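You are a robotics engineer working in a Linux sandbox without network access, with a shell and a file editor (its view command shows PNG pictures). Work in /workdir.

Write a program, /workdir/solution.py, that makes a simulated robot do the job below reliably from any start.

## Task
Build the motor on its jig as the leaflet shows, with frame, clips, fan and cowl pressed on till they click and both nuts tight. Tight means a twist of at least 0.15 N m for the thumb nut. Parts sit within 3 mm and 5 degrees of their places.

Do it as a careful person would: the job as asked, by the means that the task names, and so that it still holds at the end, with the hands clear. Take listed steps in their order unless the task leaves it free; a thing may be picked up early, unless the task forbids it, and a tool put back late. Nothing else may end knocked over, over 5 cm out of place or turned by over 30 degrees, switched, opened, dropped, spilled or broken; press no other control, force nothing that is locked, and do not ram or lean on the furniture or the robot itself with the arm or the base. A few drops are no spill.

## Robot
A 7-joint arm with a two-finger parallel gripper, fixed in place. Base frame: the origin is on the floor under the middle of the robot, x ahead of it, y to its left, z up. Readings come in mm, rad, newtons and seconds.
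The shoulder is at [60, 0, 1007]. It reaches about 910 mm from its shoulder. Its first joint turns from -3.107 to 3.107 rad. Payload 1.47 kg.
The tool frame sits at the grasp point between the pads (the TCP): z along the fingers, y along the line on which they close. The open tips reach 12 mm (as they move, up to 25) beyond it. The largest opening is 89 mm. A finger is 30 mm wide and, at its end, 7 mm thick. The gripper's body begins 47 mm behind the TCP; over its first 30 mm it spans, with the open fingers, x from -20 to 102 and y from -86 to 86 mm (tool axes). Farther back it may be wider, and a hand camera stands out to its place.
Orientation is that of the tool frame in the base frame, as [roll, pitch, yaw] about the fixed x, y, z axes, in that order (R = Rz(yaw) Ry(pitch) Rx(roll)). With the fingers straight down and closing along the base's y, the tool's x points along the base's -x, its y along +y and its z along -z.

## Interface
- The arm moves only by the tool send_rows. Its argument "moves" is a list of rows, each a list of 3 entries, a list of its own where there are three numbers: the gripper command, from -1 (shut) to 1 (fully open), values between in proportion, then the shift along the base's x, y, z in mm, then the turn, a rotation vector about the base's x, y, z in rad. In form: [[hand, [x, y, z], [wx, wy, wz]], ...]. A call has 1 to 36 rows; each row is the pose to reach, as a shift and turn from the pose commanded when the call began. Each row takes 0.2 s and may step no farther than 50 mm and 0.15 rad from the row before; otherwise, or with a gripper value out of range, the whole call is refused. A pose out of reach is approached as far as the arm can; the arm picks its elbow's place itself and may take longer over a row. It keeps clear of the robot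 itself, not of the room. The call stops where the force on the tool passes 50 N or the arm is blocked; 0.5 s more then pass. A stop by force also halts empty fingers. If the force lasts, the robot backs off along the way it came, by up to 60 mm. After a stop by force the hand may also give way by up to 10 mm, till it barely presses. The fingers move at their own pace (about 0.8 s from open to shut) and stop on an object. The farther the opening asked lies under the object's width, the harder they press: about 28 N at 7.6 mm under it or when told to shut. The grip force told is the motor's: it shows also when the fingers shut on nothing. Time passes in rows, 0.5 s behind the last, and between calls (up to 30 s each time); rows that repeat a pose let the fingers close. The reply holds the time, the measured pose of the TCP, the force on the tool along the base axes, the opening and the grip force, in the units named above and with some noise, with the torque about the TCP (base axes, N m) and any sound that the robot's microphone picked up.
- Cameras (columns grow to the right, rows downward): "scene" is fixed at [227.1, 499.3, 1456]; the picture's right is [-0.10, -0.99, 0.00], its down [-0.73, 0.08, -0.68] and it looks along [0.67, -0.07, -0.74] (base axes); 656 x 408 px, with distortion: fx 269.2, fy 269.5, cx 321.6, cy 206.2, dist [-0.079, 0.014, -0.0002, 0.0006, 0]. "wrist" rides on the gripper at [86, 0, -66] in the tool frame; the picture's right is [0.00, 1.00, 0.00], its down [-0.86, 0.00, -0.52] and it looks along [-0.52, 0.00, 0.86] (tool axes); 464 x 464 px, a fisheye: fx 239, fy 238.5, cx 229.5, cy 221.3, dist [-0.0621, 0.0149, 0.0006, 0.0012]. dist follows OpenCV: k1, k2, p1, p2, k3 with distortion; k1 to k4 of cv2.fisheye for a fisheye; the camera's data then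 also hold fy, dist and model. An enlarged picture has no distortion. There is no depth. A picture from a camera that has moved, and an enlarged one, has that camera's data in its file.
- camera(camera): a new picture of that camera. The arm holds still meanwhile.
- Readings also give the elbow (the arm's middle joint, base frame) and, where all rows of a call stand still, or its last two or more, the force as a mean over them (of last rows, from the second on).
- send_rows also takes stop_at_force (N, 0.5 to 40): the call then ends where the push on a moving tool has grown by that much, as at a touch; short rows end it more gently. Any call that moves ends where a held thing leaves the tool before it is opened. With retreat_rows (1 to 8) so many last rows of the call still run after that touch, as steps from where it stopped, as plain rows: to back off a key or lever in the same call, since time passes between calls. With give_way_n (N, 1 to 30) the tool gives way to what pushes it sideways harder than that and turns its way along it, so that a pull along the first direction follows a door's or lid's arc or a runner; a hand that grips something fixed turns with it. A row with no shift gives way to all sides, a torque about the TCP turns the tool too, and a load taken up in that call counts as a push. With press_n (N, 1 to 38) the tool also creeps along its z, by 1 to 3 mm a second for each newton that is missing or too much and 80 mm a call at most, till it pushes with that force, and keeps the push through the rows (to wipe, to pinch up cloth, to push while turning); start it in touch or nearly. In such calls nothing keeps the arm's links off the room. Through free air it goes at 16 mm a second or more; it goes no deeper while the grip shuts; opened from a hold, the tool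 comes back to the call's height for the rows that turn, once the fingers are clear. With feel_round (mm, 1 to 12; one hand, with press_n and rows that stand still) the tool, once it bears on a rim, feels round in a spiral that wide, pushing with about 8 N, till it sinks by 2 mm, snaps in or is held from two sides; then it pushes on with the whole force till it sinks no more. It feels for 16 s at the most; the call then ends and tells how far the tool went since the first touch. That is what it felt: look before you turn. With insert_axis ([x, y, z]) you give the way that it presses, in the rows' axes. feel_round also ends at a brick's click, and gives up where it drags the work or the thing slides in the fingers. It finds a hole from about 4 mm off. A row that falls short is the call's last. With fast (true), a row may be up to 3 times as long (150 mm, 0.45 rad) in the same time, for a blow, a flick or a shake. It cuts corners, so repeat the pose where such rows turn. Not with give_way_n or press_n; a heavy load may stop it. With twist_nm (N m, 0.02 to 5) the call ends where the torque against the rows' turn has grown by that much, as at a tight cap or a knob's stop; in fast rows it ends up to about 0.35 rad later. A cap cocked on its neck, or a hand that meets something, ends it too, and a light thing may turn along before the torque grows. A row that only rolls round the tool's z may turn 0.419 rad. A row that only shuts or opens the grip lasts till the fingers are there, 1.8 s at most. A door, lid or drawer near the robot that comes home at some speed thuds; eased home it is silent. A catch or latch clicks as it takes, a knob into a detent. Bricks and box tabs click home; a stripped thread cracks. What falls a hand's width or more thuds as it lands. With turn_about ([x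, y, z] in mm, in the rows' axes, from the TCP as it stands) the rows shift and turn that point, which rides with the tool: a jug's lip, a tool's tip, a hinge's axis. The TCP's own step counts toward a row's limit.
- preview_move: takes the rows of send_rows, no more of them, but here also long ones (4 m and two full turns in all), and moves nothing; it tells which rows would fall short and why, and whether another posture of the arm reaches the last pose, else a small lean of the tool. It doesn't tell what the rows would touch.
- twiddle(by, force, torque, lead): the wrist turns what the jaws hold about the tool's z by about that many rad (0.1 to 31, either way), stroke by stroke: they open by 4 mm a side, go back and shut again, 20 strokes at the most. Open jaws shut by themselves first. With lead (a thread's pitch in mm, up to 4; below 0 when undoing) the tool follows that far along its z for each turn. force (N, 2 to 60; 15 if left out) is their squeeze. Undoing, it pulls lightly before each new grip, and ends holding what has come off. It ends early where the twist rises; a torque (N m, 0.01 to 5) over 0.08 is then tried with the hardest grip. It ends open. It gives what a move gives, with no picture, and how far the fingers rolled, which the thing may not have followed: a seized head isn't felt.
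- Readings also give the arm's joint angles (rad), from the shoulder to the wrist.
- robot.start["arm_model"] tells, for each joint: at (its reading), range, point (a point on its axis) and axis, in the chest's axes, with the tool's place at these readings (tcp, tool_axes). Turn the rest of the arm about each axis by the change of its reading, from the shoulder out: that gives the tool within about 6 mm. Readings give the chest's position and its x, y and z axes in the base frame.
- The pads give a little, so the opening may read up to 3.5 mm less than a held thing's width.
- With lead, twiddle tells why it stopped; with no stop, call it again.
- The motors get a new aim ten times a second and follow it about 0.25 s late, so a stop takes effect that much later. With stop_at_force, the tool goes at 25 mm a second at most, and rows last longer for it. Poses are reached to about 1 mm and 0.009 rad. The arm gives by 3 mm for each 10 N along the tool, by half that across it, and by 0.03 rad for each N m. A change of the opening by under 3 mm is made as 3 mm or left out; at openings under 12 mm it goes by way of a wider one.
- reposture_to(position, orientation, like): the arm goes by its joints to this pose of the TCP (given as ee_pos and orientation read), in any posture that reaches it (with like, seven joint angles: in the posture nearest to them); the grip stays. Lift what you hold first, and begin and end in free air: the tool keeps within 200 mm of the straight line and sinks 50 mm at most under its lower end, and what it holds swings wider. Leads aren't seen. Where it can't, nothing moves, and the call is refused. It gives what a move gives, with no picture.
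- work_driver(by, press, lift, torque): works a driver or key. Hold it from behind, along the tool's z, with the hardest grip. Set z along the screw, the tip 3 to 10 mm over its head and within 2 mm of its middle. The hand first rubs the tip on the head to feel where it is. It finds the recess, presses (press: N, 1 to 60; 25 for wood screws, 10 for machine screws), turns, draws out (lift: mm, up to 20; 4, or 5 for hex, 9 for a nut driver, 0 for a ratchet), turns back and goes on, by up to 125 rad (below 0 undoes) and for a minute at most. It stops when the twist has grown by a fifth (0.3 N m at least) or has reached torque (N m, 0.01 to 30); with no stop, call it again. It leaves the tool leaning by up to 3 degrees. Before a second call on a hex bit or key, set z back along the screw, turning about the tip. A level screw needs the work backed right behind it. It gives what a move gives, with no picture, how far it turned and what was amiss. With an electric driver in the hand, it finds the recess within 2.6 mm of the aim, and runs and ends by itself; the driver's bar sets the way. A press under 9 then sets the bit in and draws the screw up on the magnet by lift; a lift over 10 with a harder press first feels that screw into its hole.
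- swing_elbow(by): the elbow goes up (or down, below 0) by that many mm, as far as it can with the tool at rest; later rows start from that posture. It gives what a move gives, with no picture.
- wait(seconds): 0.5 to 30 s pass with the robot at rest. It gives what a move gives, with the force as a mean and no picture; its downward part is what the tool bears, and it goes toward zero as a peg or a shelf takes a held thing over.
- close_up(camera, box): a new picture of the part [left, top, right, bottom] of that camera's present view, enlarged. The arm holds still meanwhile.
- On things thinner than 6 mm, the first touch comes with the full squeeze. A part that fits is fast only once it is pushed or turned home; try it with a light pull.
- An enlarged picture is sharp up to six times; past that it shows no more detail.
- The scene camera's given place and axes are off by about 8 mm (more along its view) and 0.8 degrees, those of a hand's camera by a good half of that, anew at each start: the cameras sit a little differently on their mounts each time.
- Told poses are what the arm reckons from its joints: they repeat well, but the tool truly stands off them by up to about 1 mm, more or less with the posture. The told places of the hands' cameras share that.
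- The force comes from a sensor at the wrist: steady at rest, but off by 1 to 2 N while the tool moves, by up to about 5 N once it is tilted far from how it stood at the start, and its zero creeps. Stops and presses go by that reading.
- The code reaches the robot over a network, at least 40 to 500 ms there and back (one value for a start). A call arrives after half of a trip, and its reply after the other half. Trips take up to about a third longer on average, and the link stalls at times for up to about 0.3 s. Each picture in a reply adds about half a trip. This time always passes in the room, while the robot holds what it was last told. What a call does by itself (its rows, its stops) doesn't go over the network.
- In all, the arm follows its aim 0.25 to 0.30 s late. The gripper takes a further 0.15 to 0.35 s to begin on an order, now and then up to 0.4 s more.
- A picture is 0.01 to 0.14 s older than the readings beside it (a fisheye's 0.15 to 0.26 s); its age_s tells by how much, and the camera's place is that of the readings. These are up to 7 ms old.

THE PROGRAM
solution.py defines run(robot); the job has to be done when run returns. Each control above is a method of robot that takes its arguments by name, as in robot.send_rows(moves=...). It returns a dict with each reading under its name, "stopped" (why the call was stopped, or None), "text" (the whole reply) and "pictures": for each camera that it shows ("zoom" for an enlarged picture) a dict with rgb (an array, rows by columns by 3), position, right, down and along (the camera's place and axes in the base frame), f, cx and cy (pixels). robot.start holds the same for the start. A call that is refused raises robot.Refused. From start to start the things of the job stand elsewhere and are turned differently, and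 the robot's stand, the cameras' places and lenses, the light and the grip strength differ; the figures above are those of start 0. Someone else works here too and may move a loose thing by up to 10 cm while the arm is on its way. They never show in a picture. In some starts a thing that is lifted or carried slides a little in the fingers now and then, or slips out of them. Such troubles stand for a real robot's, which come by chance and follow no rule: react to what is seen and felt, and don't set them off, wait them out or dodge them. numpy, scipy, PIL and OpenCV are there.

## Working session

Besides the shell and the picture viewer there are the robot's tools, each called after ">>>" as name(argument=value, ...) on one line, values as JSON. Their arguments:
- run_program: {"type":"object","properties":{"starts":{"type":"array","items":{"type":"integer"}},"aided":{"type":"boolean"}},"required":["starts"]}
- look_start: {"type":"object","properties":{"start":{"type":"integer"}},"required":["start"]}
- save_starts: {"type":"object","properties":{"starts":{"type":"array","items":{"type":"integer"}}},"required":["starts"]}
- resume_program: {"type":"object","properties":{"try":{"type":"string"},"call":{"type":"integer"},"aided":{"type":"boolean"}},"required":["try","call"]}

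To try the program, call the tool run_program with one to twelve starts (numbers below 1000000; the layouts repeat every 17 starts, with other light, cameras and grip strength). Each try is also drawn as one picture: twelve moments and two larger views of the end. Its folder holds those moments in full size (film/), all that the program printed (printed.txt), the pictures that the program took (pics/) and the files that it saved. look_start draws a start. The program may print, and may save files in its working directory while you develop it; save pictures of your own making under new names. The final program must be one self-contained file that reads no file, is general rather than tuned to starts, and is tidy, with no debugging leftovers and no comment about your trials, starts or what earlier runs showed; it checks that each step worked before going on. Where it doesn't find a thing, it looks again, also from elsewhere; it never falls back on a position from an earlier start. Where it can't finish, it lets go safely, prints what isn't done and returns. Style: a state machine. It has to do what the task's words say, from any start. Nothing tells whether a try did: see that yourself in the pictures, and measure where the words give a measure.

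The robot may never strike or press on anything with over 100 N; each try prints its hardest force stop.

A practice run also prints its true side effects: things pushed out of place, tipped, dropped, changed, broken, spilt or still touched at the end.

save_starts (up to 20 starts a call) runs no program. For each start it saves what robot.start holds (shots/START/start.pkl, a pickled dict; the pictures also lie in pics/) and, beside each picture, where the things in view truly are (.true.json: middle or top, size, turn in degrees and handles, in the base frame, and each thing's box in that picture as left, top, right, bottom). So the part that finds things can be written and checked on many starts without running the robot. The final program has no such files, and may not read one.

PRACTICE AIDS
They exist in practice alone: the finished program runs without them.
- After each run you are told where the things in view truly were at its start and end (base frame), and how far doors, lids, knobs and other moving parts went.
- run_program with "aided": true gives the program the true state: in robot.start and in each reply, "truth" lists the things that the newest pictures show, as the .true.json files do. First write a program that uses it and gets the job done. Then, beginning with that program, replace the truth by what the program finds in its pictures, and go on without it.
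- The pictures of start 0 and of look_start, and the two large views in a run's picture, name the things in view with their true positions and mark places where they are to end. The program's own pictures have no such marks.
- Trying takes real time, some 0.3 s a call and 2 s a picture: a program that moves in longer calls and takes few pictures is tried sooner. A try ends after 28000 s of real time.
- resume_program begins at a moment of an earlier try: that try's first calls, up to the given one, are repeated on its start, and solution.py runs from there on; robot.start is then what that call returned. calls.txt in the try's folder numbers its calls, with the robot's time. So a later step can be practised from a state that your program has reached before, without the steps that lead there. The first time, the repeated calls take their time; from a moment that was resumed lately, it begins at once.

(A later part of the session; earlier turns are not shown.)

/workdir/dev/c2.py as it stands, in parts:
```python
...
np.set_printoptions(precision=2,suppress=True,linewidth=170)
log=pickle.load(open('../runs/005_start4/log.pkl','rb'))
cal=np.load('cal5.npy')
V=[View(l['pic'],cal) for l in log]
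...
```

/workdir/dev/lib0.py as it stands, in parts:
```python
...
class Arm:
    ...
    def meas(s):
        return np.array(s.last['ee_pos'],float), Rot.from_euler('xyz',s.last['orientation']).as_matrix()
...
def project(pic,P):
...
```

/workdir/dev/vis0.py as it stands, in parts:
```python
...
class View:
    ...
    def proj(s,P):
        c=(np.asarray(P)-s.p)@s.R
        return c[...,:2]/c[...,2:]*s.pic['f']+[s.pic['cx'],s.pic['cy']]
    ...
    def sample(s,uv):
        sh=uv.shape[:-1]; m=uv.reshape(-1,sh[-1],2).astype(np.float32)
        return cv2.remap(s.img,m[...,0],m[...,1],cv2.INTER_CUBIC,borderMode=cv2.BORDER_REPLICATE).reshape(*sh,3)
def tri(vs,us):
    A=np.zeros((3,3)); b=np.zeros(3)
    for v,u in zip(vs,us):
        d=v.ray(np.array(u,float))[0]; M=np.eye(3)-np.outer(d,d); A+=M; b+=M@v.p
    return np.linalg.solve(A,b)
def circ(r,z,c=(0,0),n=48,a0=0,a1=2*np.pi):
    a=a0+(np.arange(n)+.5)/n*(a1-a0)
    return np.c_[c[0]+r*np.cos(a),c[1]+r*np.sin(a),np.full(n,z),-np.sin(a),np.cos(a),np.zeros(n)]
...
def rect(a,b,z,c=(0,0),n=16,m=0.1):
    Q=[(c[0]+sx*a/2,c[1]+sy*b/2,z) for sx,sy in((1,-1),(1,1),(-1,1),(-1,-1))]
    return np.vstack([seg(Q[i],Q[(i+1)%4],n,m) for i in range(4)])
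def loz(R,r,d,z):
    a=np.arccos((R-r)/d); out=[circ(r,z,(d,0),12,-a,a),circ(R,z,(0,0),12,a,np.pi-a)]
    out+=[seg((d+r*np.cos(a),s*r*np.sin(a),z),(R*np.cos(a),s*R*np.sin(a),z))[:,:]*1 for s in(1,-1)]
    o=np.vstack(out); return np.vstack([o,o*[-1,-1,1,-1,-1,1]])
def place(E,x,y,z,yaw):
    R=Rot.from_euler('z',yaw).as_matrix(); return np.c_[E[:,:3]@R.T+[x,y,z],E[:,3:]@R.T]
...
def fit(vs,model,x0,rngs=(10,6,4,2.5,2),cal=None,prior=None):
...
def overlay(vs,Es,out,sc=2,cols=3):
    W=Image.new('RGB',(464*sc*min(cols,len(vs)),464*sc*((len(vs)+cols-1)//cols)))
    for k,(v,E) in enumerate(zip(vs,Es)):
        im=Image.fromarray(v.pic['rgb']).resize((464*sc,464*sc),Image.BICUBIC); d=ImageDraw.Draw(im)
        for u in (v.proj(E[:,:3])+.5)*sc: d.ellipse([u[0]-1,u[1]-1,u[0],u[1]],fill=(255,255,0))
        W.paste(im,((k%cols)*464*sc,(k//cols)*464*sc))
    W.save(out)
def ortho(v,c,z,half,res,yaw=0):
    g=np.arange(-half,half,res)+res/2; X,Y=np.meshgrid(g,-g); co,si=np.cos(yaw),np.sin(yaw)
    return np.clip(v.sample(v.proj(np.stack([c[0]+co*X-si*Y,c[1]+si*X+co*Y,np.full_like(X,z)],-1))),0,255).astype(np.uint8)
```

```bash
cd /workdir/dev; cat > c3.py <<'EOF'
from vis0 import *
np.set_printoptions(precision=2,suppress=True,linewidth=170)
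log=pickle.load(open('../runs/005_start4/log.pkl','rb'))
cal=np.load('cal5.npy')
V=[View(l['pic'],cal) for l in log]
rad=np.radians
res={}
def go(name,ids,shape,pose,p0,rngs=(8,5,3,2,2)):
    vs=[V[i] for i in ids]; n=len(vs)
    def model(x,v):
        k=vs.index(v)
        return place(shape(*x[3+3*n:]),x[0]+x[3+3*k],x[1]+x[4+3*k],739.2+x[5+3*k],x[2])
    x,e=fit(vs,model,np.r_[pose[0],pose[1],rad(pose[2]),np.zeros(3*n),p0],rngs=rngs,prior=lambda x:np.r_[x[3:3+3*n]*6,(x[2]-rad(pose[2]))*.1])
    import inspect
    print(name,x[:2],np.degrees(x[2]).round(1),{k:float(round(v,2)) for k,v in zip(inspect.signature(shape).parameters,x[3+3*n:])},'e',round(e,2),'shift',abs(x[3:3+3*n]).max().round(2))
    res[name]=(vs[-1],model(x,vs[-1]))
go('sleeve',[22,23,24],lambda r,z,ri:np.vstack([circ(r,z),circ(ri,z)]),(631.6,-24.1,0),[7.5,20,4.2])
go('nut',[25,26,27],lambda r,z,ri:np.vstack([circ(r,z),circ(ri,z)]),(679.1,14.4,0),[10.6,15,3.3])
go('fan',[28,29,30],lambda r,z,ri,rh,zh,rb:np.vstack([circ(r,z),circ(ri,z),circ(rh,zh),circ(rb,zh)]),(677.7,132.2,0),[22,14,20.5,8,15,4.2])
go('cowl',[31,32,33],lambda r,z,ri:np.vstack([circ(r,z),circ(ri,z)]),(744.6,69.9,0),[28,24,25.5])
go('dshield',[7,8,9],lambda R,r,d,z,rb,zb,rp,rh,zh:np.vstack([loz(R,r,d,z),circ(rb,zb),circ(rp,zb),circ(rh,zh)]),(443.4,210.9,-14.7),[29,11,43,10,25,14,13.5,6,6])
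go('fshield',[10,11,12],lambda R,r,d,z,ro,zb,ri,rh,rs:np.vstack([loz(R,r,d,z),circ(ro,zb),circ(ri,zb),circ(rh,z),circ(rs,z,(d,0),16),circ(rs,z,(-d,0),16)]),(420.4,392.4,-55),[29,11,43,12,25.5,16,23.5,6.5,3.6])
go('clip',[16,17,18],lambda a,b,z:rect(a,b,z),(493,105,-34),[19,13,17],rngs=(16,12,8,5,3,2))
go('brush',[19,20,21],lambda a,b,z:rect(a,b,z),(597,40,-40),[10,15,14],rngs=(16,12,8,5,3,2))
go('plate',[41,42,43],lambda R,r,d,z,rh,rs:np.vstack([loz(R,r,d,z),circ(rh,z),circ(rs,z,(d,0),16),circ(rs,z,(-d,0),16)]),(862,101,-45),[29,11,43,24,11,3.6])
go('frame',[34,35,36],lambda ro,ri,z,rl,zl,rh,zh:np.vstack([circ(ro,z),circ(ri,z),circ(rl,zl,(43,0),16,-2,2),circ(rl,zl,(-43,0),16,1.1,5.1),circ(rh,zh,(43,0),16)]),(563.2,416.6,-68),[29,25.5,62,10,62,3,8])
go('bear',[39,40],lambda r1,r2,z:np.vstack([circ(r1,z),circ(r2,z)]),(766.3,196.6,0),[11,7.5,26])
overlay([r[0] for r in res.values()],[r[1] for r in res.values()],'m.png',1,4)
EOF
python3 c3.py
```

```text
sleeve [632.   -24.32] 38.6 {'r': 486.25, 'z': 20.1, 'ri': 274.57} e 0.1 shift 0.02
nut [678.87  14.69] 50.3 {'r': 16.63, 'z': 15.26, 'ri': 5.2} e 0.09 shift 0.04
fan [677.66 132.09] -13.3 {'r': 23.16, 'z': 14.14, 'ri': 22.11, 'rh': 8.02, 'zh': 14.93, 'rb': 4.13} e 0.08 shift 0.35
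cowl [744.74  70.11] -61.9 {'r': 41.4, 'z': 24.18, 'ri': 38.74} e 0.11 shift 0.05
dshield [443.46 210.75] -14.8 {'R': 28.91, 'r': 11.01, 'd': 42.69, 'z': 9.55, 'rb': 24.04, 'zb': 13.72, 'rp': 14.15, 'rh': 6.49, 'zh': 7.53} e 0.1 shift 0.28
fshield [420.44 392.6 ] -55.0 {'R': 28.9, 'r': 10.89, 'd': 42.92, 'z': 11.69, 'ro': 24.83, 'zb': 14.88, 'ri': 23.66, 'rh': 6.47, 'rs': 3.49} e 0.13 shift 0.39
clip [493.01 105.08] -33.8 {'a': 18.89, 'b': 12.88, 'z': 16.73} e 0.13 shift 1.77
brush [596.76  39.75] -39.5 {'a': 9.88, 'b': 14.86, 'z': 13.59} e 0.08 shift 0.33
plate [862.04 101.43] -45.0 {'R': 28.94, 'r': 10.92, 'd': 42.99, 'z': 24.29, 'rh': 8.87, 'rs': 3.52} e 0.13 shift 0.66
frame [563.45 416.56] -67.8 {'ro': 28.98, 'ri': 24.92, 'z': 59.49, 'rl': 9.95, 'zl': 59.07, 'rh': 3.35, 'zh': 7.57} e 0.2 shift 0.63
bear [766.16 196.78] 43.7 {'r1': 13.06, 'r2': 9.69, 'z': 26.16} e 0.57 shift 0.02
```

View /workdir/dev/m.png

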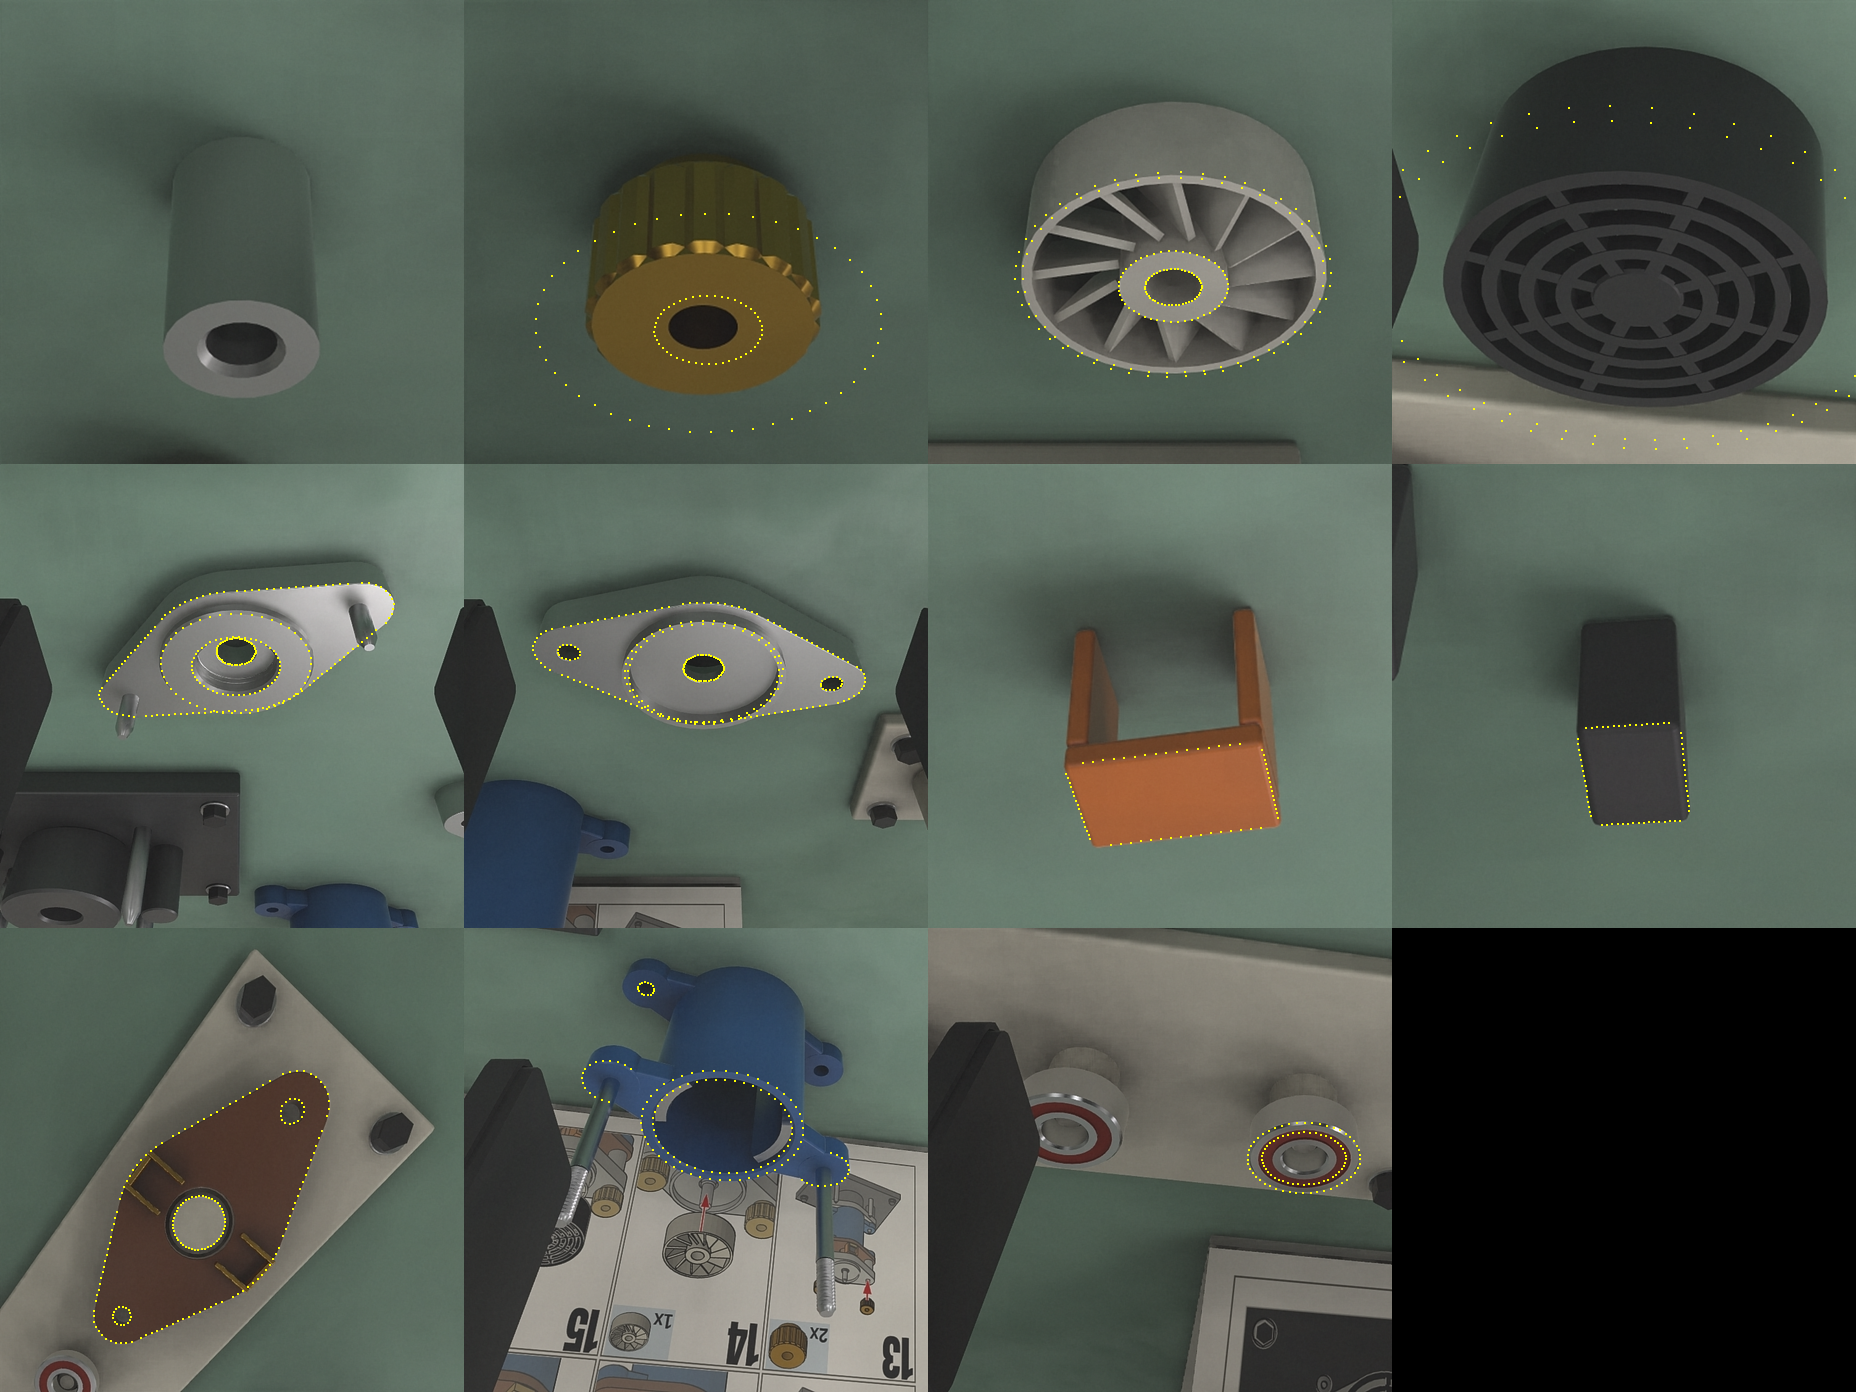

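```bash
cd /workdir/dev; sed -i 's/(x\[2\]-rad(pose\[2\]))\*.1\]/(x[2]-rad(pose[2]))*(.1 if pose[2] else 1e4)]/' c3.py; python3 c3.py | egrep 'sleeve|nut|fan|cowl|bear'
cat > c4.py <<'EOF'
from vis0 import *
log=pickle.load(open('../runs/005_start4/log.pkl','rb'))
cal=np.load('cal5.npy')
V=[View(l['pic'],cal) for l in log]
def grid(im,half,step=5,x0=0,y0=0):
    im=Image.fromarray(np.clip(im*1.6,0,255).astype(np.uint8)); d=ImageDraw.Draw(im,'RGBA'); s=im.width/(2*half)
    for k in range(-int(half//step)*step,int(half)+1,step):
        p=(k+half)*s; d.line([p,0,p,im.height],fill=(255,255,0,50)); d.line([0,p,im.width,p],fill=(255,255,0,50)); d.text((p+1,0),str(k+x0),fill='yellow'); d.text((0,p),str(-k+y0),fill='yellow')
    return im
def side(v,c,zc,half,res):
    g=np.arange(-half,half,res)+res/2; X,Z=np.meshgrid(g,-g); d=np.array(c)-v.p[:2]; d/=np.linalg.norm(d)
    return v.sample(v.proj(np.stack([c[0]+d[1]*X,c[1]-d[0]*X,Z+zc+739.2],-1)))
N=620
def o(i,c,z,half,yaw): return grid(ortho(V[i],c,739.2+z,half,2*half/N,np.radians(yaw))*1.,half)
ims=[o(13,(272,309),54,25,-33),o(34,(563.45,416.56),59,32,-67.8),o(41,(862.04,101.43),29,32,-45),o(39,(766.2,196.8),26,15,0),grid(side(V[38],(400.3,520.8),105,55,110/N),55,5,0,105),o(6,(594.9,254.75),49,50,-45)]
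W=Image.new('RGB',(N*3,N*2))
for k,im in enumerate(ims): W.paste(im,((k%3)*N,(k//3)*N))
W.save('m.png')
def T(ids,us): return tri([V[i] for i in ids],us)
def loc(P,c,yaw): 
    d=P-[c[0],c[1],739.2]; return (Rot.from_euler('z',-np.radians(yaw)).apply(d)).round(2)
print('pins',loc(T([2,5],[(176,249),(111,233)]),(594.9,254.75),-45),loc(T([4,5],[(171,203),(341,233)]),(594.9,254.75),-45),loc(T([2,5],[(181,326),(341,233)]),(594.9,254.75),-45))
print('rib',loc(T([34,35,36],[(233,241),(253,154),(229,157)]),(563.45,416.56),-67.8))
EOF
python3 c4.py
```

```text
sleeve [631.54 -24.19] 0.0 {'r': 7.47, 'z': 20.12, 'ri': 4.24} e 0.1 shift 0.3
nut [679.04  14.46] 0.0 {'r': 10.73, 'z': 15.07, 'ri': 3.33} e 0.06 shift 0.34
fan [677.8  132.21] 0.0 {'r': 22.46, 'z': 13.83, 'ri': 20.89, 'rh': 8.01, 'zh': 14.83, 'rb': 4.13} e 0.06 shift 0.17
cowl [744.7   70.05] -0.0 {'r': 28.79, 'z': 24.01, 'ri': 26.14} e 0.08 shift 0.3
bear [766.16 196.79] 0.0 {'r1': 10.7, 'r2': 7.41, 'z': 26.16} e 0.03 shift 0.02
pins [ 2.01  7.73 32.4 ] [-33.61 -21.5   42.62] [-33.82 -20.99  42.15]
rib [16.65  7.74 47.35]
```

View /workdir/dev/m.png

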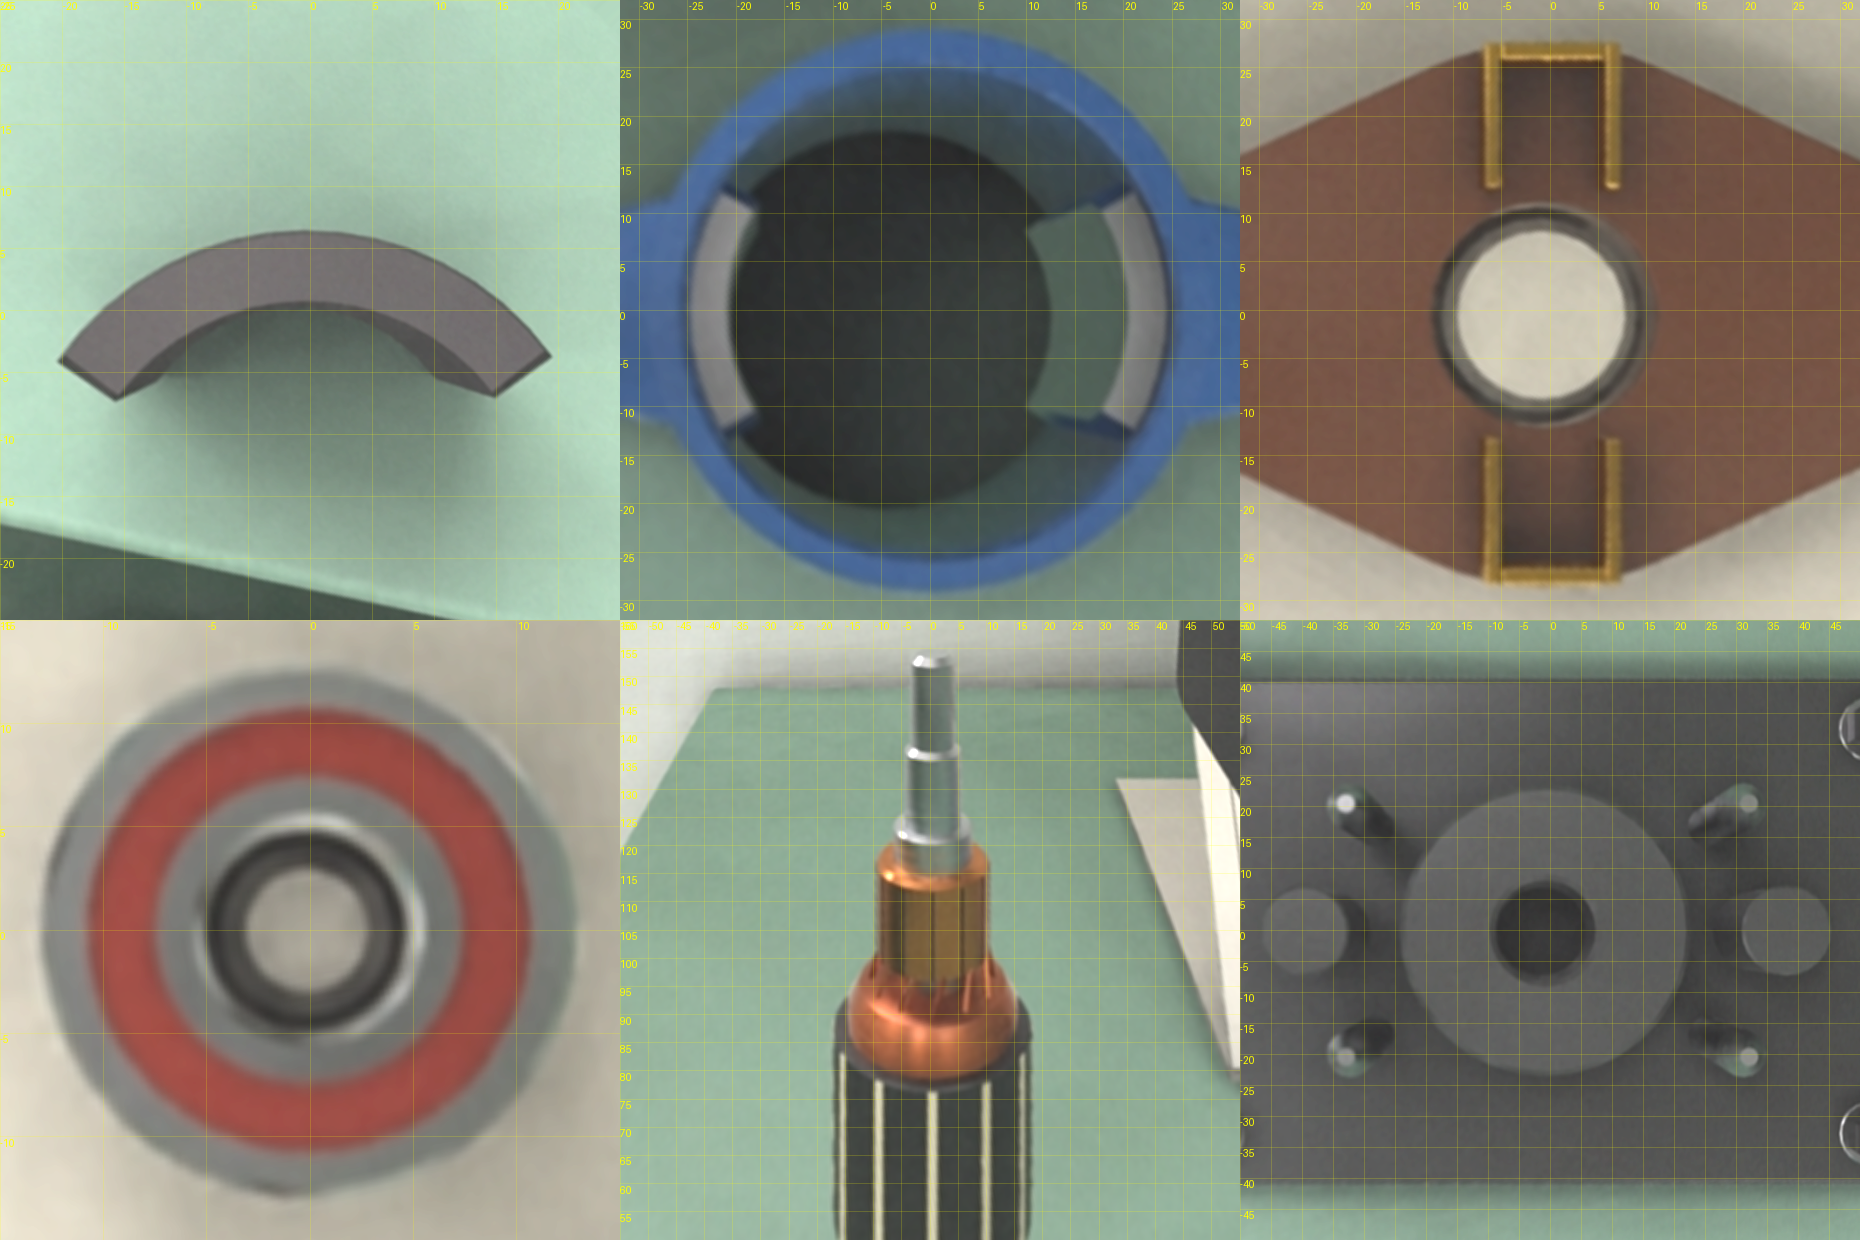

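```bash
cd /workdir
cat > dev/e1.py <<'EOF'
def Rz(phi,tilt=0.0):
    return Rot.from_euler('z',np.radians(phi)).as_matrix()@Rot.from_euler('y',-np.radians(tilt)).as_matrix()@np.diag([1.,-1,-1])
def run(robot):
    np.set_printoptions(precision=2,suppress=True)
    a=Arm(robot); log=[]
    R=Rz(-45); p=np.array([480,300,1000.])
    r=robot.reposture_to(position=list(p),orientation=list(Rot.from_matrix(R).as_euler('xyz')),like=[0.6,0,0,1.9,0,1.2,1.4])
    a.last=r; a.p=p; a.R=R
    def rep(tag):
        p,R=a.meas(); print(tag,a.last['time_s'],p-a.p,1000*Rot.from_matrix(R@a.R.T).as_rotvec(),a.last['wrist_force'],a.last['opening'],a.last['grasp_force'],a.last['stopped'])
    rep('repost')
    def waits(n=3):
        for i in range(n): a.last=robot.wait(seconds=0.5); rep('  wait')
    waits()
    a.go([480,300,900]); rep('down'); waits()
    for d in ([0.3,0,0],[0.3,0,0],[-.3,0,0],[0,0.3,0],[0,0,-.3],[2,0,0],[-2,0,0]):
        a.go(a.p+d); rep(str(d)); waits(1)
    a.go([560,250,900],Rz(0)); rep('side'); waits()
    a.go([480,300,830],Rz(-45),step=20); rep('side'); waits()
    sc=robot.start['pictures']['scene']
    def scene(P,h):
        u=project(sc,P)[0]; return robot.close_up(camera='scene',box=[int(u[0]-1.6*h),int(u[1]-h),int(u[0]+1.6*h),int(u[1]+h)])['pictures']['zoom']
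    for g in (1,0.5,0,-0.4,-0.7,-1):
        a.go([480,300,775],g=g,hold=3); rep('g %s'%g)
        a.go([480,300,745],step=3,stop_at_force=3); rep('touch'); print(a.last['ee_pos'])
        waits(1); print(a.last['ee_pos'])
        z=a.last['ee_pos'][2]
        r=robot.send_rows(moves=[[g,[0,0,0],[0,0,0]]]); print('zero row',r['ee_pos'],r['wrist_force'])
        a.go([480,300,800],hold=2); rep('up')
        log.append(dict(name='fing',g=g,opening=a.last['opening'],ee=a.meas(),pic=robot.close_up(camera='wrist',box=[80,200,380,430])['pictures']['zoom']))
    a.go([480,300,1050],g=0)
    for phi,g in ((-45,1),(-45,-1),(45,-1),(45,1)):
        a.go([520,250,1050],Rz(phi),g=g,hold=3)
        log.append(dict(name='scene',g=g,opening=a.last['opening'],ee=a.meas(),pic=scene([520,250,1100],80)))
    pickle.dump(log,open('log.pkl','wb'))
EOF
cat dev/lib0.py dev/e1.py > solution.py
```

```text
(no output)
```

>>> run_program(starts=[4])

```text
start 4: the program ran to its end; ended at 90 s after 75 calls; force stops 0; side effects: none; picture: runs/006_start4/film.png
truly, at the start (base frame, mm): drive end shield middle [442.0, 211.0, 752.0], turned -15.0 degrees; small ball bearing middle [765.0, 197.0, 762.0], turned -45.0 degrees; small ball bearing middle [804.0, 158.0, 762.0], turned -45.0 degrees; curved magnet middle [271.0, 309.0, 767.0], turned -33.0 degrees; curved magnet middle [334.0, 466.0, 767.0], turned 160.0 degrees; small armature middle [400.0, 520.0, 821.0], turned -45.0 degrees; brush plate middle [861.0, 101.0, 764.0], turned -45.0 degrees; small carbon brush middle [596.0, 40.0, 747.0], turned -40.0 degrees; spacer sleeve middle [630.0, -24.0, 750.0], turned -65.0 degrees; small carbon brush middle [600.0, 6.0, 747.0], turned -47.0 degrees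; spacer sleeve middle [717.0, -113.0, 750.0], turned -24.0 degrees; fan end shield middle [420.0, 392.0, 748.0], turned -55.0 degrees; motor frame middle [563.0, 416.0, 795.0], turned -68.0 degrees; brush clip middle [492.0, 105.0, 748.0], turned -34.0 degrees; thumb nut middle [678.0, 15.0, 747.0], turned -36.0 degrees; brush clip middle [540.0, 68.0, 748.0], turned -55.0 degrees
truly, at the end (base frame, mm): drive end shield middle [442.0, 211.0, 752.0], turned -15.0 degrees; small ball bearing middle [765.0, 197.0, 762.0], turned -45.0 degrees; small ball bearing middle [804.0, 158.0, 762.0], turned -45.0 degrees; curved magnet middle [271.0, 309.0, 767.0], turned -33.0 degrees; curved magnet middle [334.0, 466.0, 767.0], turned 160.0 degrees; small armature middle [400.0, 520.0, 821.0], turned -45.0 degrees; brush plate middle [861.0, 101.0, 764.0], turned -45.0 degrees; small carbon brush middle [596.0, 40.0, 747.0], turned -40.0 degrees; spacer sleeve middle [630.0, -24.0, 750.0], turned -65.0 degrees; small carbon brush middle [600.0, 6.0, 747.0], turned -47.0 degrees; spacer sleeve middle [717.0, -113.0, 750.0], turned -24.0 degrees; fan end shield middle [420.0, 392.0, 748.0], turned -55.0 degrees; motor frame middle [563.0, 416.0, 795.0], turned -68.0 degrees; brush clip middle [492.0, 105.0, 748.0], turned -34.0 degrees; thumb nut middle [678.0, 15.0, 747.0], turned -36.0 degrees; brush clip middle [540.0, 68.0, 748.0], turned -55.0 degrees
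ommanded pose now lies on the row's line, as far along as the tool got
[480.0, 299.8, 765.1]
  wait 61.7 [0. 0. 0.] [0. 0. 0.] [0.1, -0.1, -0.1] 26.9 0.1 None
[480.0, 299.8, 765.1]
zero row [480.1, 299.8, 765.1] [0.3, 0.0, 0.0]
up 63.8 [ 0.1 -0.3  0.3] [0. 0. 0.] [0.2, 0.1, -0.2] 26.9 0.1 None
g -0.7 65.5 [ 0.  -0.4  0.1] [-1.54  1.55 -0.  ] [0.2, -0.1, -0.1] 12.9 0.0 None
STOPPED time_s: 67.1
ee_pos: [480.5, 299.9, 765.3]
orientation: [3.141, 0.0, -0.787]
wrist_force: [-0.1, 0.0, 0.3]
moment: [0.0, 0.02, 0.02]
opening: 12.9
grasp_force: 0.1
joint angles: [0.665, 0.464, -0.045, 2.056, 0.035, 0.62, 1.382]
elbow: [202.0, 108.0, 1245.2]
joints allow a turn about the tool's z of: [2.269, -5.061]
chest position: [0.1, 0.1, 1006.9]
chest axes: [[1.0, 0.0, 0.0], [0.0, 1.0, 0.0], [0.0, 0.0, 1.0]]
stopped in row 5: the force on the tool changed by as much as was asked; the commanded pose now lies on the row's line, as far along as the tool got
touch 67.1 [0. 0. 0.] [0. 0. 0.] [-0.1, 0.0, 0.3] 12.9 0.1 stopped in row 5: the force on the tool changed by as much as was asked; the commanded pose now lies on the row's line, as far along as the tool got
[480.5, 299.9, 765.3]
  wait 68.3 [0. 0. 0.] [ 1.54 -1.55  0.  ] [0.1, 0.1, 0.1] 12.9 0.1 None
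[480.5, 299.9, 765.3]
zero row [480.6, 299.8, 765.3] [0.0, 0.0, 0.1]
up 70.4 [-0.8  0.1  0.4] [ 1.54 -1.55  0.  ] [-0.1, 0.0, -0.1] 12.9 0.0 None
g -1 72.0 [-1.  -0.2  0.3] [ 1.54 -1.55  0.  ] [0.1, -0.1, -0.1] 0.0 23.2 None
STOPPED time_s: 73.8
ee_pos: [479.3, 300.3, 764.6]
orientation: [3.141, 0.0, -0.787]
wrist_force: [0.0, -0.1, 0.5]
moment: [0.02, 0.03, 0.0]
opening: 0.0
grasp_force: 22.5
joint angles: [0.665, 0.464, -0.045, 2.061, 0.035, 0.616, 1.384]
elbow: [202.1, 108.0, 1246.0]
joints allow a turn about the tool's z of: [2.269, -5.061]
chest position: [0.1, 0.1, 1006.9]
chest axes: [[1.0, 0.0, 0.0], [0.0, 1.0, 0.0], [0.0, 0.0, 1.0]]
stopped in row 6: the force on the tool changed by as much as was asked; the commanded pose now lies on the row's line, as far along as the tool got
touch 73.8 [0. 0. 0.] [0. 0. 0.] [0.0, -0.1, 0.5] 0.0 22.5 stopped in row 6: the force on the tool changed by as much as was asked; the commanded pose now lies on the row's line, as far along as the tool got
[479.3, 300.3, 764.6]
  wait 74.9 [0. 0. 0.] [ 1.54 -1.55  0.  ] [0.0, 0.1, 0.1] 0.0 22.0 None
[479.3, 300.3, 764.6]
zero row [479.3, 300.3, 764.6] [-0.1, 0.0, 0.0]
up 77.1 [ 0.4 -0.9 -0.4] [ 1.54 -1.55  0.  ] [0.0, 0.1, -0.3] 0.0 22.5 None
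```

```bash
cd /workdir; egrep -v '^(STOPPED|ee_pos|orient|wrist_f|moment|opening|grasp_f|joint|elbow|chest|stopped)' runs/006_start4/printed.txt | cut -c1-110; python3 -c "
import pickle
from PIL import Image, ImageDraw
log=pickle.load(open('runs/006_start4/log.pkl','rb'))
W=Image.new('RGB',(464*4,464+412*2))
for k,i in enumerate([0,2,4,5]): W.paste(Image.fromarray(log[i]['pic']['rgb']),(k*464,0))
for k,i in enumerate([6,7,8,9]): W.paste(Image.fromarray(log[i]['pic']['rgb']),((k%2)*660,464+k//2*412))
W.save('dev/m.png')
"
```

```text
repost 3.4 [-0.2  0.6  0.3] [-3.95 -1.7   0.39] [-0.2, 0.2, -0.1] 88.7 0.1 None
  wait 4.5 [-0.1  0.2  0.4] [-2.54 -0.29 -1.6 ] [-0.1, -0.1, 0.0] 88.7 0.2 None
  wait 5.6 [0.  0.2 0.4] [-2.54 -0.29 -1.6 ] [0.0, -0.1, 0.0] 88.7 0.1 None
  wait 6.8 [0.  0.1 0.4] [-2.54 -0.29 -1.6 ] [0.0, 0.0, -0.1] 88.7 0.0 None
down 8.1 [-0.3  0.5  0.6] [-2.54 -0.29 -1.6 ] [0.1, 0.1, 0.6] 88.7 0.0 None
  wait 9.2 [-0.4  0.2  0.5] [-2.54 -0.29 -1.6 ] [0.0, 0.1, 0.1] 88.7 0.1 None
  wait 10.3 [-0.5  0.2  0.4] [-2.54 -0.29 -1.6 ] [-0.2, 0.3, 0.0] 88.7 0.0 None
  wait 11.4 [-0.4  0.2  0.4] [-2.54 -0.29 -1.6 ] [-0.1, 0.2, 0.0] 88.7 0.0 None
[0.3, 0, 0] 12.3 [-0.8  0.2  0.4] [-2.54 -0.29 -1.6 ] [-0.1, 0.1, -0.1] 88.7 0.0 None
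  wait 13.4 [-0.8  0.2  0.4] [-2.54 -0.29 -1.6 ] [-0.1, 0.2, -0.1] 88.7 0.0 None
[0.3, 0, 0] 14.3 [ 0.7 -0.3  0.3] [-1.13 -1.7  -1.6 ] [-0.1, 0.0, -0.1] 88.7 0.0 None
  wait 15.4 [ 0.5 -0.2  0.2] [-2.54 -0.29 -1.6 ] [-0.1, -0.1, 0.0] 88.7 0.0 None
[-0.3, 0, 0] 16.3 [ 0.8 -0.2  0.2] [-2.54 -0.29 -1.6 ] [-0.2, -0.1, -0.2] 88.7 0.0 None
  wait 17.4 [ 0.8 -0.2  0.2] [-2.54 -0.29 -1.6 ] [-0.1, 0.0, -0.2] 88.7 0.0 None
[0, 0.3, 0] 18.3 [0.  0.5 0.4] [-2.54 -0.29 -1.6 ] [-0.1, -0.1, -0.3] 88.7 0.0 None
  wait 19.4 [0.1 0.4 0.4] [-2.54 -0.29 -1.6 ] [0.1, 0.0, -0.2] 88.7 0.1 None
[0, 0, -0.3] 20.2 [ 0.1  0.5 -0.4] [-2.54 -0.29 -1.6 ] [0.0, -0.2, -0.1] 88.7 0.0 None
  wait 21.4 [ 0.1  0.5 -0.3] [-2.54 -0.29 -1.6 ] [-0.1, -0.1, -0.2] 88.7 0.0 None
[2, 0, 0] 22.2 [-0.1 -0.1 -0.1] [-1.13 -1.7  -1.6 ] [0.0, 0.0, 0.0] 88.7 0.0 None
  wait 23.4 [-0.2 -0.2 -0.2] [-2.54 -0.29 -1.6 ] [-0.1, -0.1, -0.2] 88.7 0.1 None
[-2, 0, 0] 24.2 [ 0.4  0.2 -0.5] [-2.54 -0.29 -1.6 ] [-0.1, -0.1, -0.2] 88.7 0.0 None
  wait 25.4 [ 0.7  0.1 -0.3] [-2.54 -0.29 -1.6 ] [0.2, -0.1, -0.2] 88.7 0.0 None
side 27.2 [-0.3  0.5  0.1] [-0.59 -1.    2.  ] [-0.1, 0.2, -0.3] 88.7 0.0 None
  wait 28.4 [-0.3  0.1  0.2] [-1.6 -4.  -2. ] [0.1, -0.2, -0.2] 88.7 0.1 None
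  wait 29.5 [-0.2  0.1  0.2] [-1.6 -4.  -2. ] [0.2, -0.1, -0.4] 88.7 0.2 None
  wait 30.6 [-0.2  0.1  0.2] [-1.6 -4.  -2. ] [0.0, -0.1, -0.3] 88.7 0.0 None
side 32.5 [ 0.3 -0.6  0.3] [ 2.54 -2.54 -3.6 ] [0.3, -0.2, -0.3] 88.7 0.0 None
  wait 33.6 [-0.2 -0.4  0.3] [-0.42  0.42 -1.6 ] [0.2, 0.0, -0.4] 88.7 0.0 None
  wait 34.7 [-0.2 -0.4  0.4] [-0.42  0.42 -1.6 ] [0.2, 0.0, -0.3] 88.7 0.0 None
  wait 35.9 [-0.2 -0.4  0.4] [-0.42  0.42 -1.6 ] [0.1, 0.0, -0.2] 88.7 0.1 None
g 1 37.5 [ 0.  -0.2 -0.1] [-0.42  0.42 -1.6 ] [0.0, -0.2, -0.2] 88.7 0.1 None
touch 40.1 [0. 0. 0.] [0. 0. 0.] [-0.2, -0.4, 0.5] 88.7 0.1 stopped in row 10: the force on the tool changed b
[480.5, 300.2, 752.3]
  wait 41.2 [0. 0. 0.] [0. 0. 0.] [0.0, -0.2, 0.2] 88.7 0.4 None
[480.5, 300.2, 752.3]
zero row [480.5, 300.2, 752.3] [0.0, -0.1, 0.0]
up 43.6 [-0.1 -0.4  0.2] [-1.54  1.55 -0.  ] [0.1, 0.0, -0.3] 88.7 0.1 None
g 0.5 45.2 [-0.4 -0.4 -0.5] [-1.54  1.55 -0.  ] [0.1, 0.1, -0.3] 66.6 0.1 None
touch 47.3 [0. 0. 0.] [0. 0. 0.] [-0.1, -0.3, 0.6] 66.6 0.1 stopped in row 7: the force on the tool changed by
[479.1, 299.6, 759.4]
  wait 48.4 [0.1 0.1 0. ] [0. 0. 0.] [-0.1, -0.3, 0.3] 66.6 0.1 None
[479.2, 299.7, 759.4]
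zero row [479.2, 299.7, 759.4] [0.1, 0.0, 0.3]
up 50.6 [ 0.3  0.  -0.1] [-1.54  1.55 -0.  ] [0.0, 0.0, -0.4] 66.6 0.1 None
g 0 52.2 [-0.2 -0.1 -0.3] [-1.54  1.55 -0.  ] [0.2, 0.0, -0.2] 44.9 0.0 None
touch 54.0 [0. 0. 0.] [0. 0. 0.] [0.3, 0.1, 0.3] 44.9 0.3 stopped in row 6: the force on the tool changed by a
[480.4, 300.5, 763.5]
  wait 55.1 [-0.1  0.   0. ] [0. 0. 0.] [0.2, 0.2, 0.1] 44.9 0.5 None
[480.3, 300.5, 763.5]
zero row [480.4, 300.5, 763.5] [0.0, 0.1, 0.1]
up 57.2 [-0.2 -0.5  0.5] [0. 0. 0.] [0.3, -0.1, -0.2] 44.9 0.0 None
g -0.4 58.9 [-0.3 -0.4 -0.2] [-1.54  1.55 -0.  ] [0.1, 0.0, -0.1] 26.9 0.2 None
touch 60.6 [0. 0. 0.] [0. 0. 0.] [0.2, 0.0, 0.3] 26.9 0.1 stopped in row 5: the force on the tool changed by a
[480.0, 299.8, 765.1]
  wait 61.7 [0. 0. 0.] [0. 0. 0.] [0.1, -0.1, -0.1] 26.9 0.1 None
[480.0, 299.8, 765.1]
zero row [480.1, 299.8, 765.1] [0.3, 0.0, 0.0]
up 63.8 [ 0.1 -0.3  0.3] [0. 0. 0.] [0.2, 0.1, -0.2] 26.9 0.1 None
g -0.7 65.5 [ 0.  -0.4  0.1] [-1.54  1.55 -0.  ] [0.2, -0.1, -0.1] 12.9 0.0 None
touch 67.1 [0. 0. 0.] [0. 0. 0.] [-0.1, 0.0, 0.3] 12.9 0.1 stopped in row 5: the force on the tool changed by 
[480.5, 299.9, 765.3]
  wait 68.3 [0. 0. 0.] [ 1.54 -1.55  0.  ] [0.1, 0.1, 0.1] 12.9 0.1 None
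[480.5, 299.9, 765.3]
zero row [480.6, 299.8, 765.3] [0.0, 0.0, 0.1]
up 70.4 [-0.8  0.1  0.4] [ 1.54 -1.55  0.  ] [-0.1, 0.0, -0.1] 12.9 0.0 None
g -1 72.0 [-1.  -0.2  0.3] [ 1.54 -1.55  0.  ] [0.1, -0.1, -0.1] 0.0 23.2 None
touch 73.8 [0. 0. 0.] [0. 0. 0.] [0.0, -0.1, 0.5] 0.0 22.5 stopped in row 6: the force on the tool changed by 
[479.3, 300.3, 764.6]
  wait 74.9 [0. 0. 0.] [ 1.54 -1.55  0.  ] [0.0, 0.1, 0.1] 0.0 22.0 None
[479.3, 300.3, 764.6]
zero row [479.3, 300.3, 764.6] [-0.1, 0.0, 0.0]
up 77.1 [ 0.4 -0.9 -0.4] [ 1.54 -1.55  0.  ] [0.0, 0.1, -0.3] 0.0 22.5 None
```

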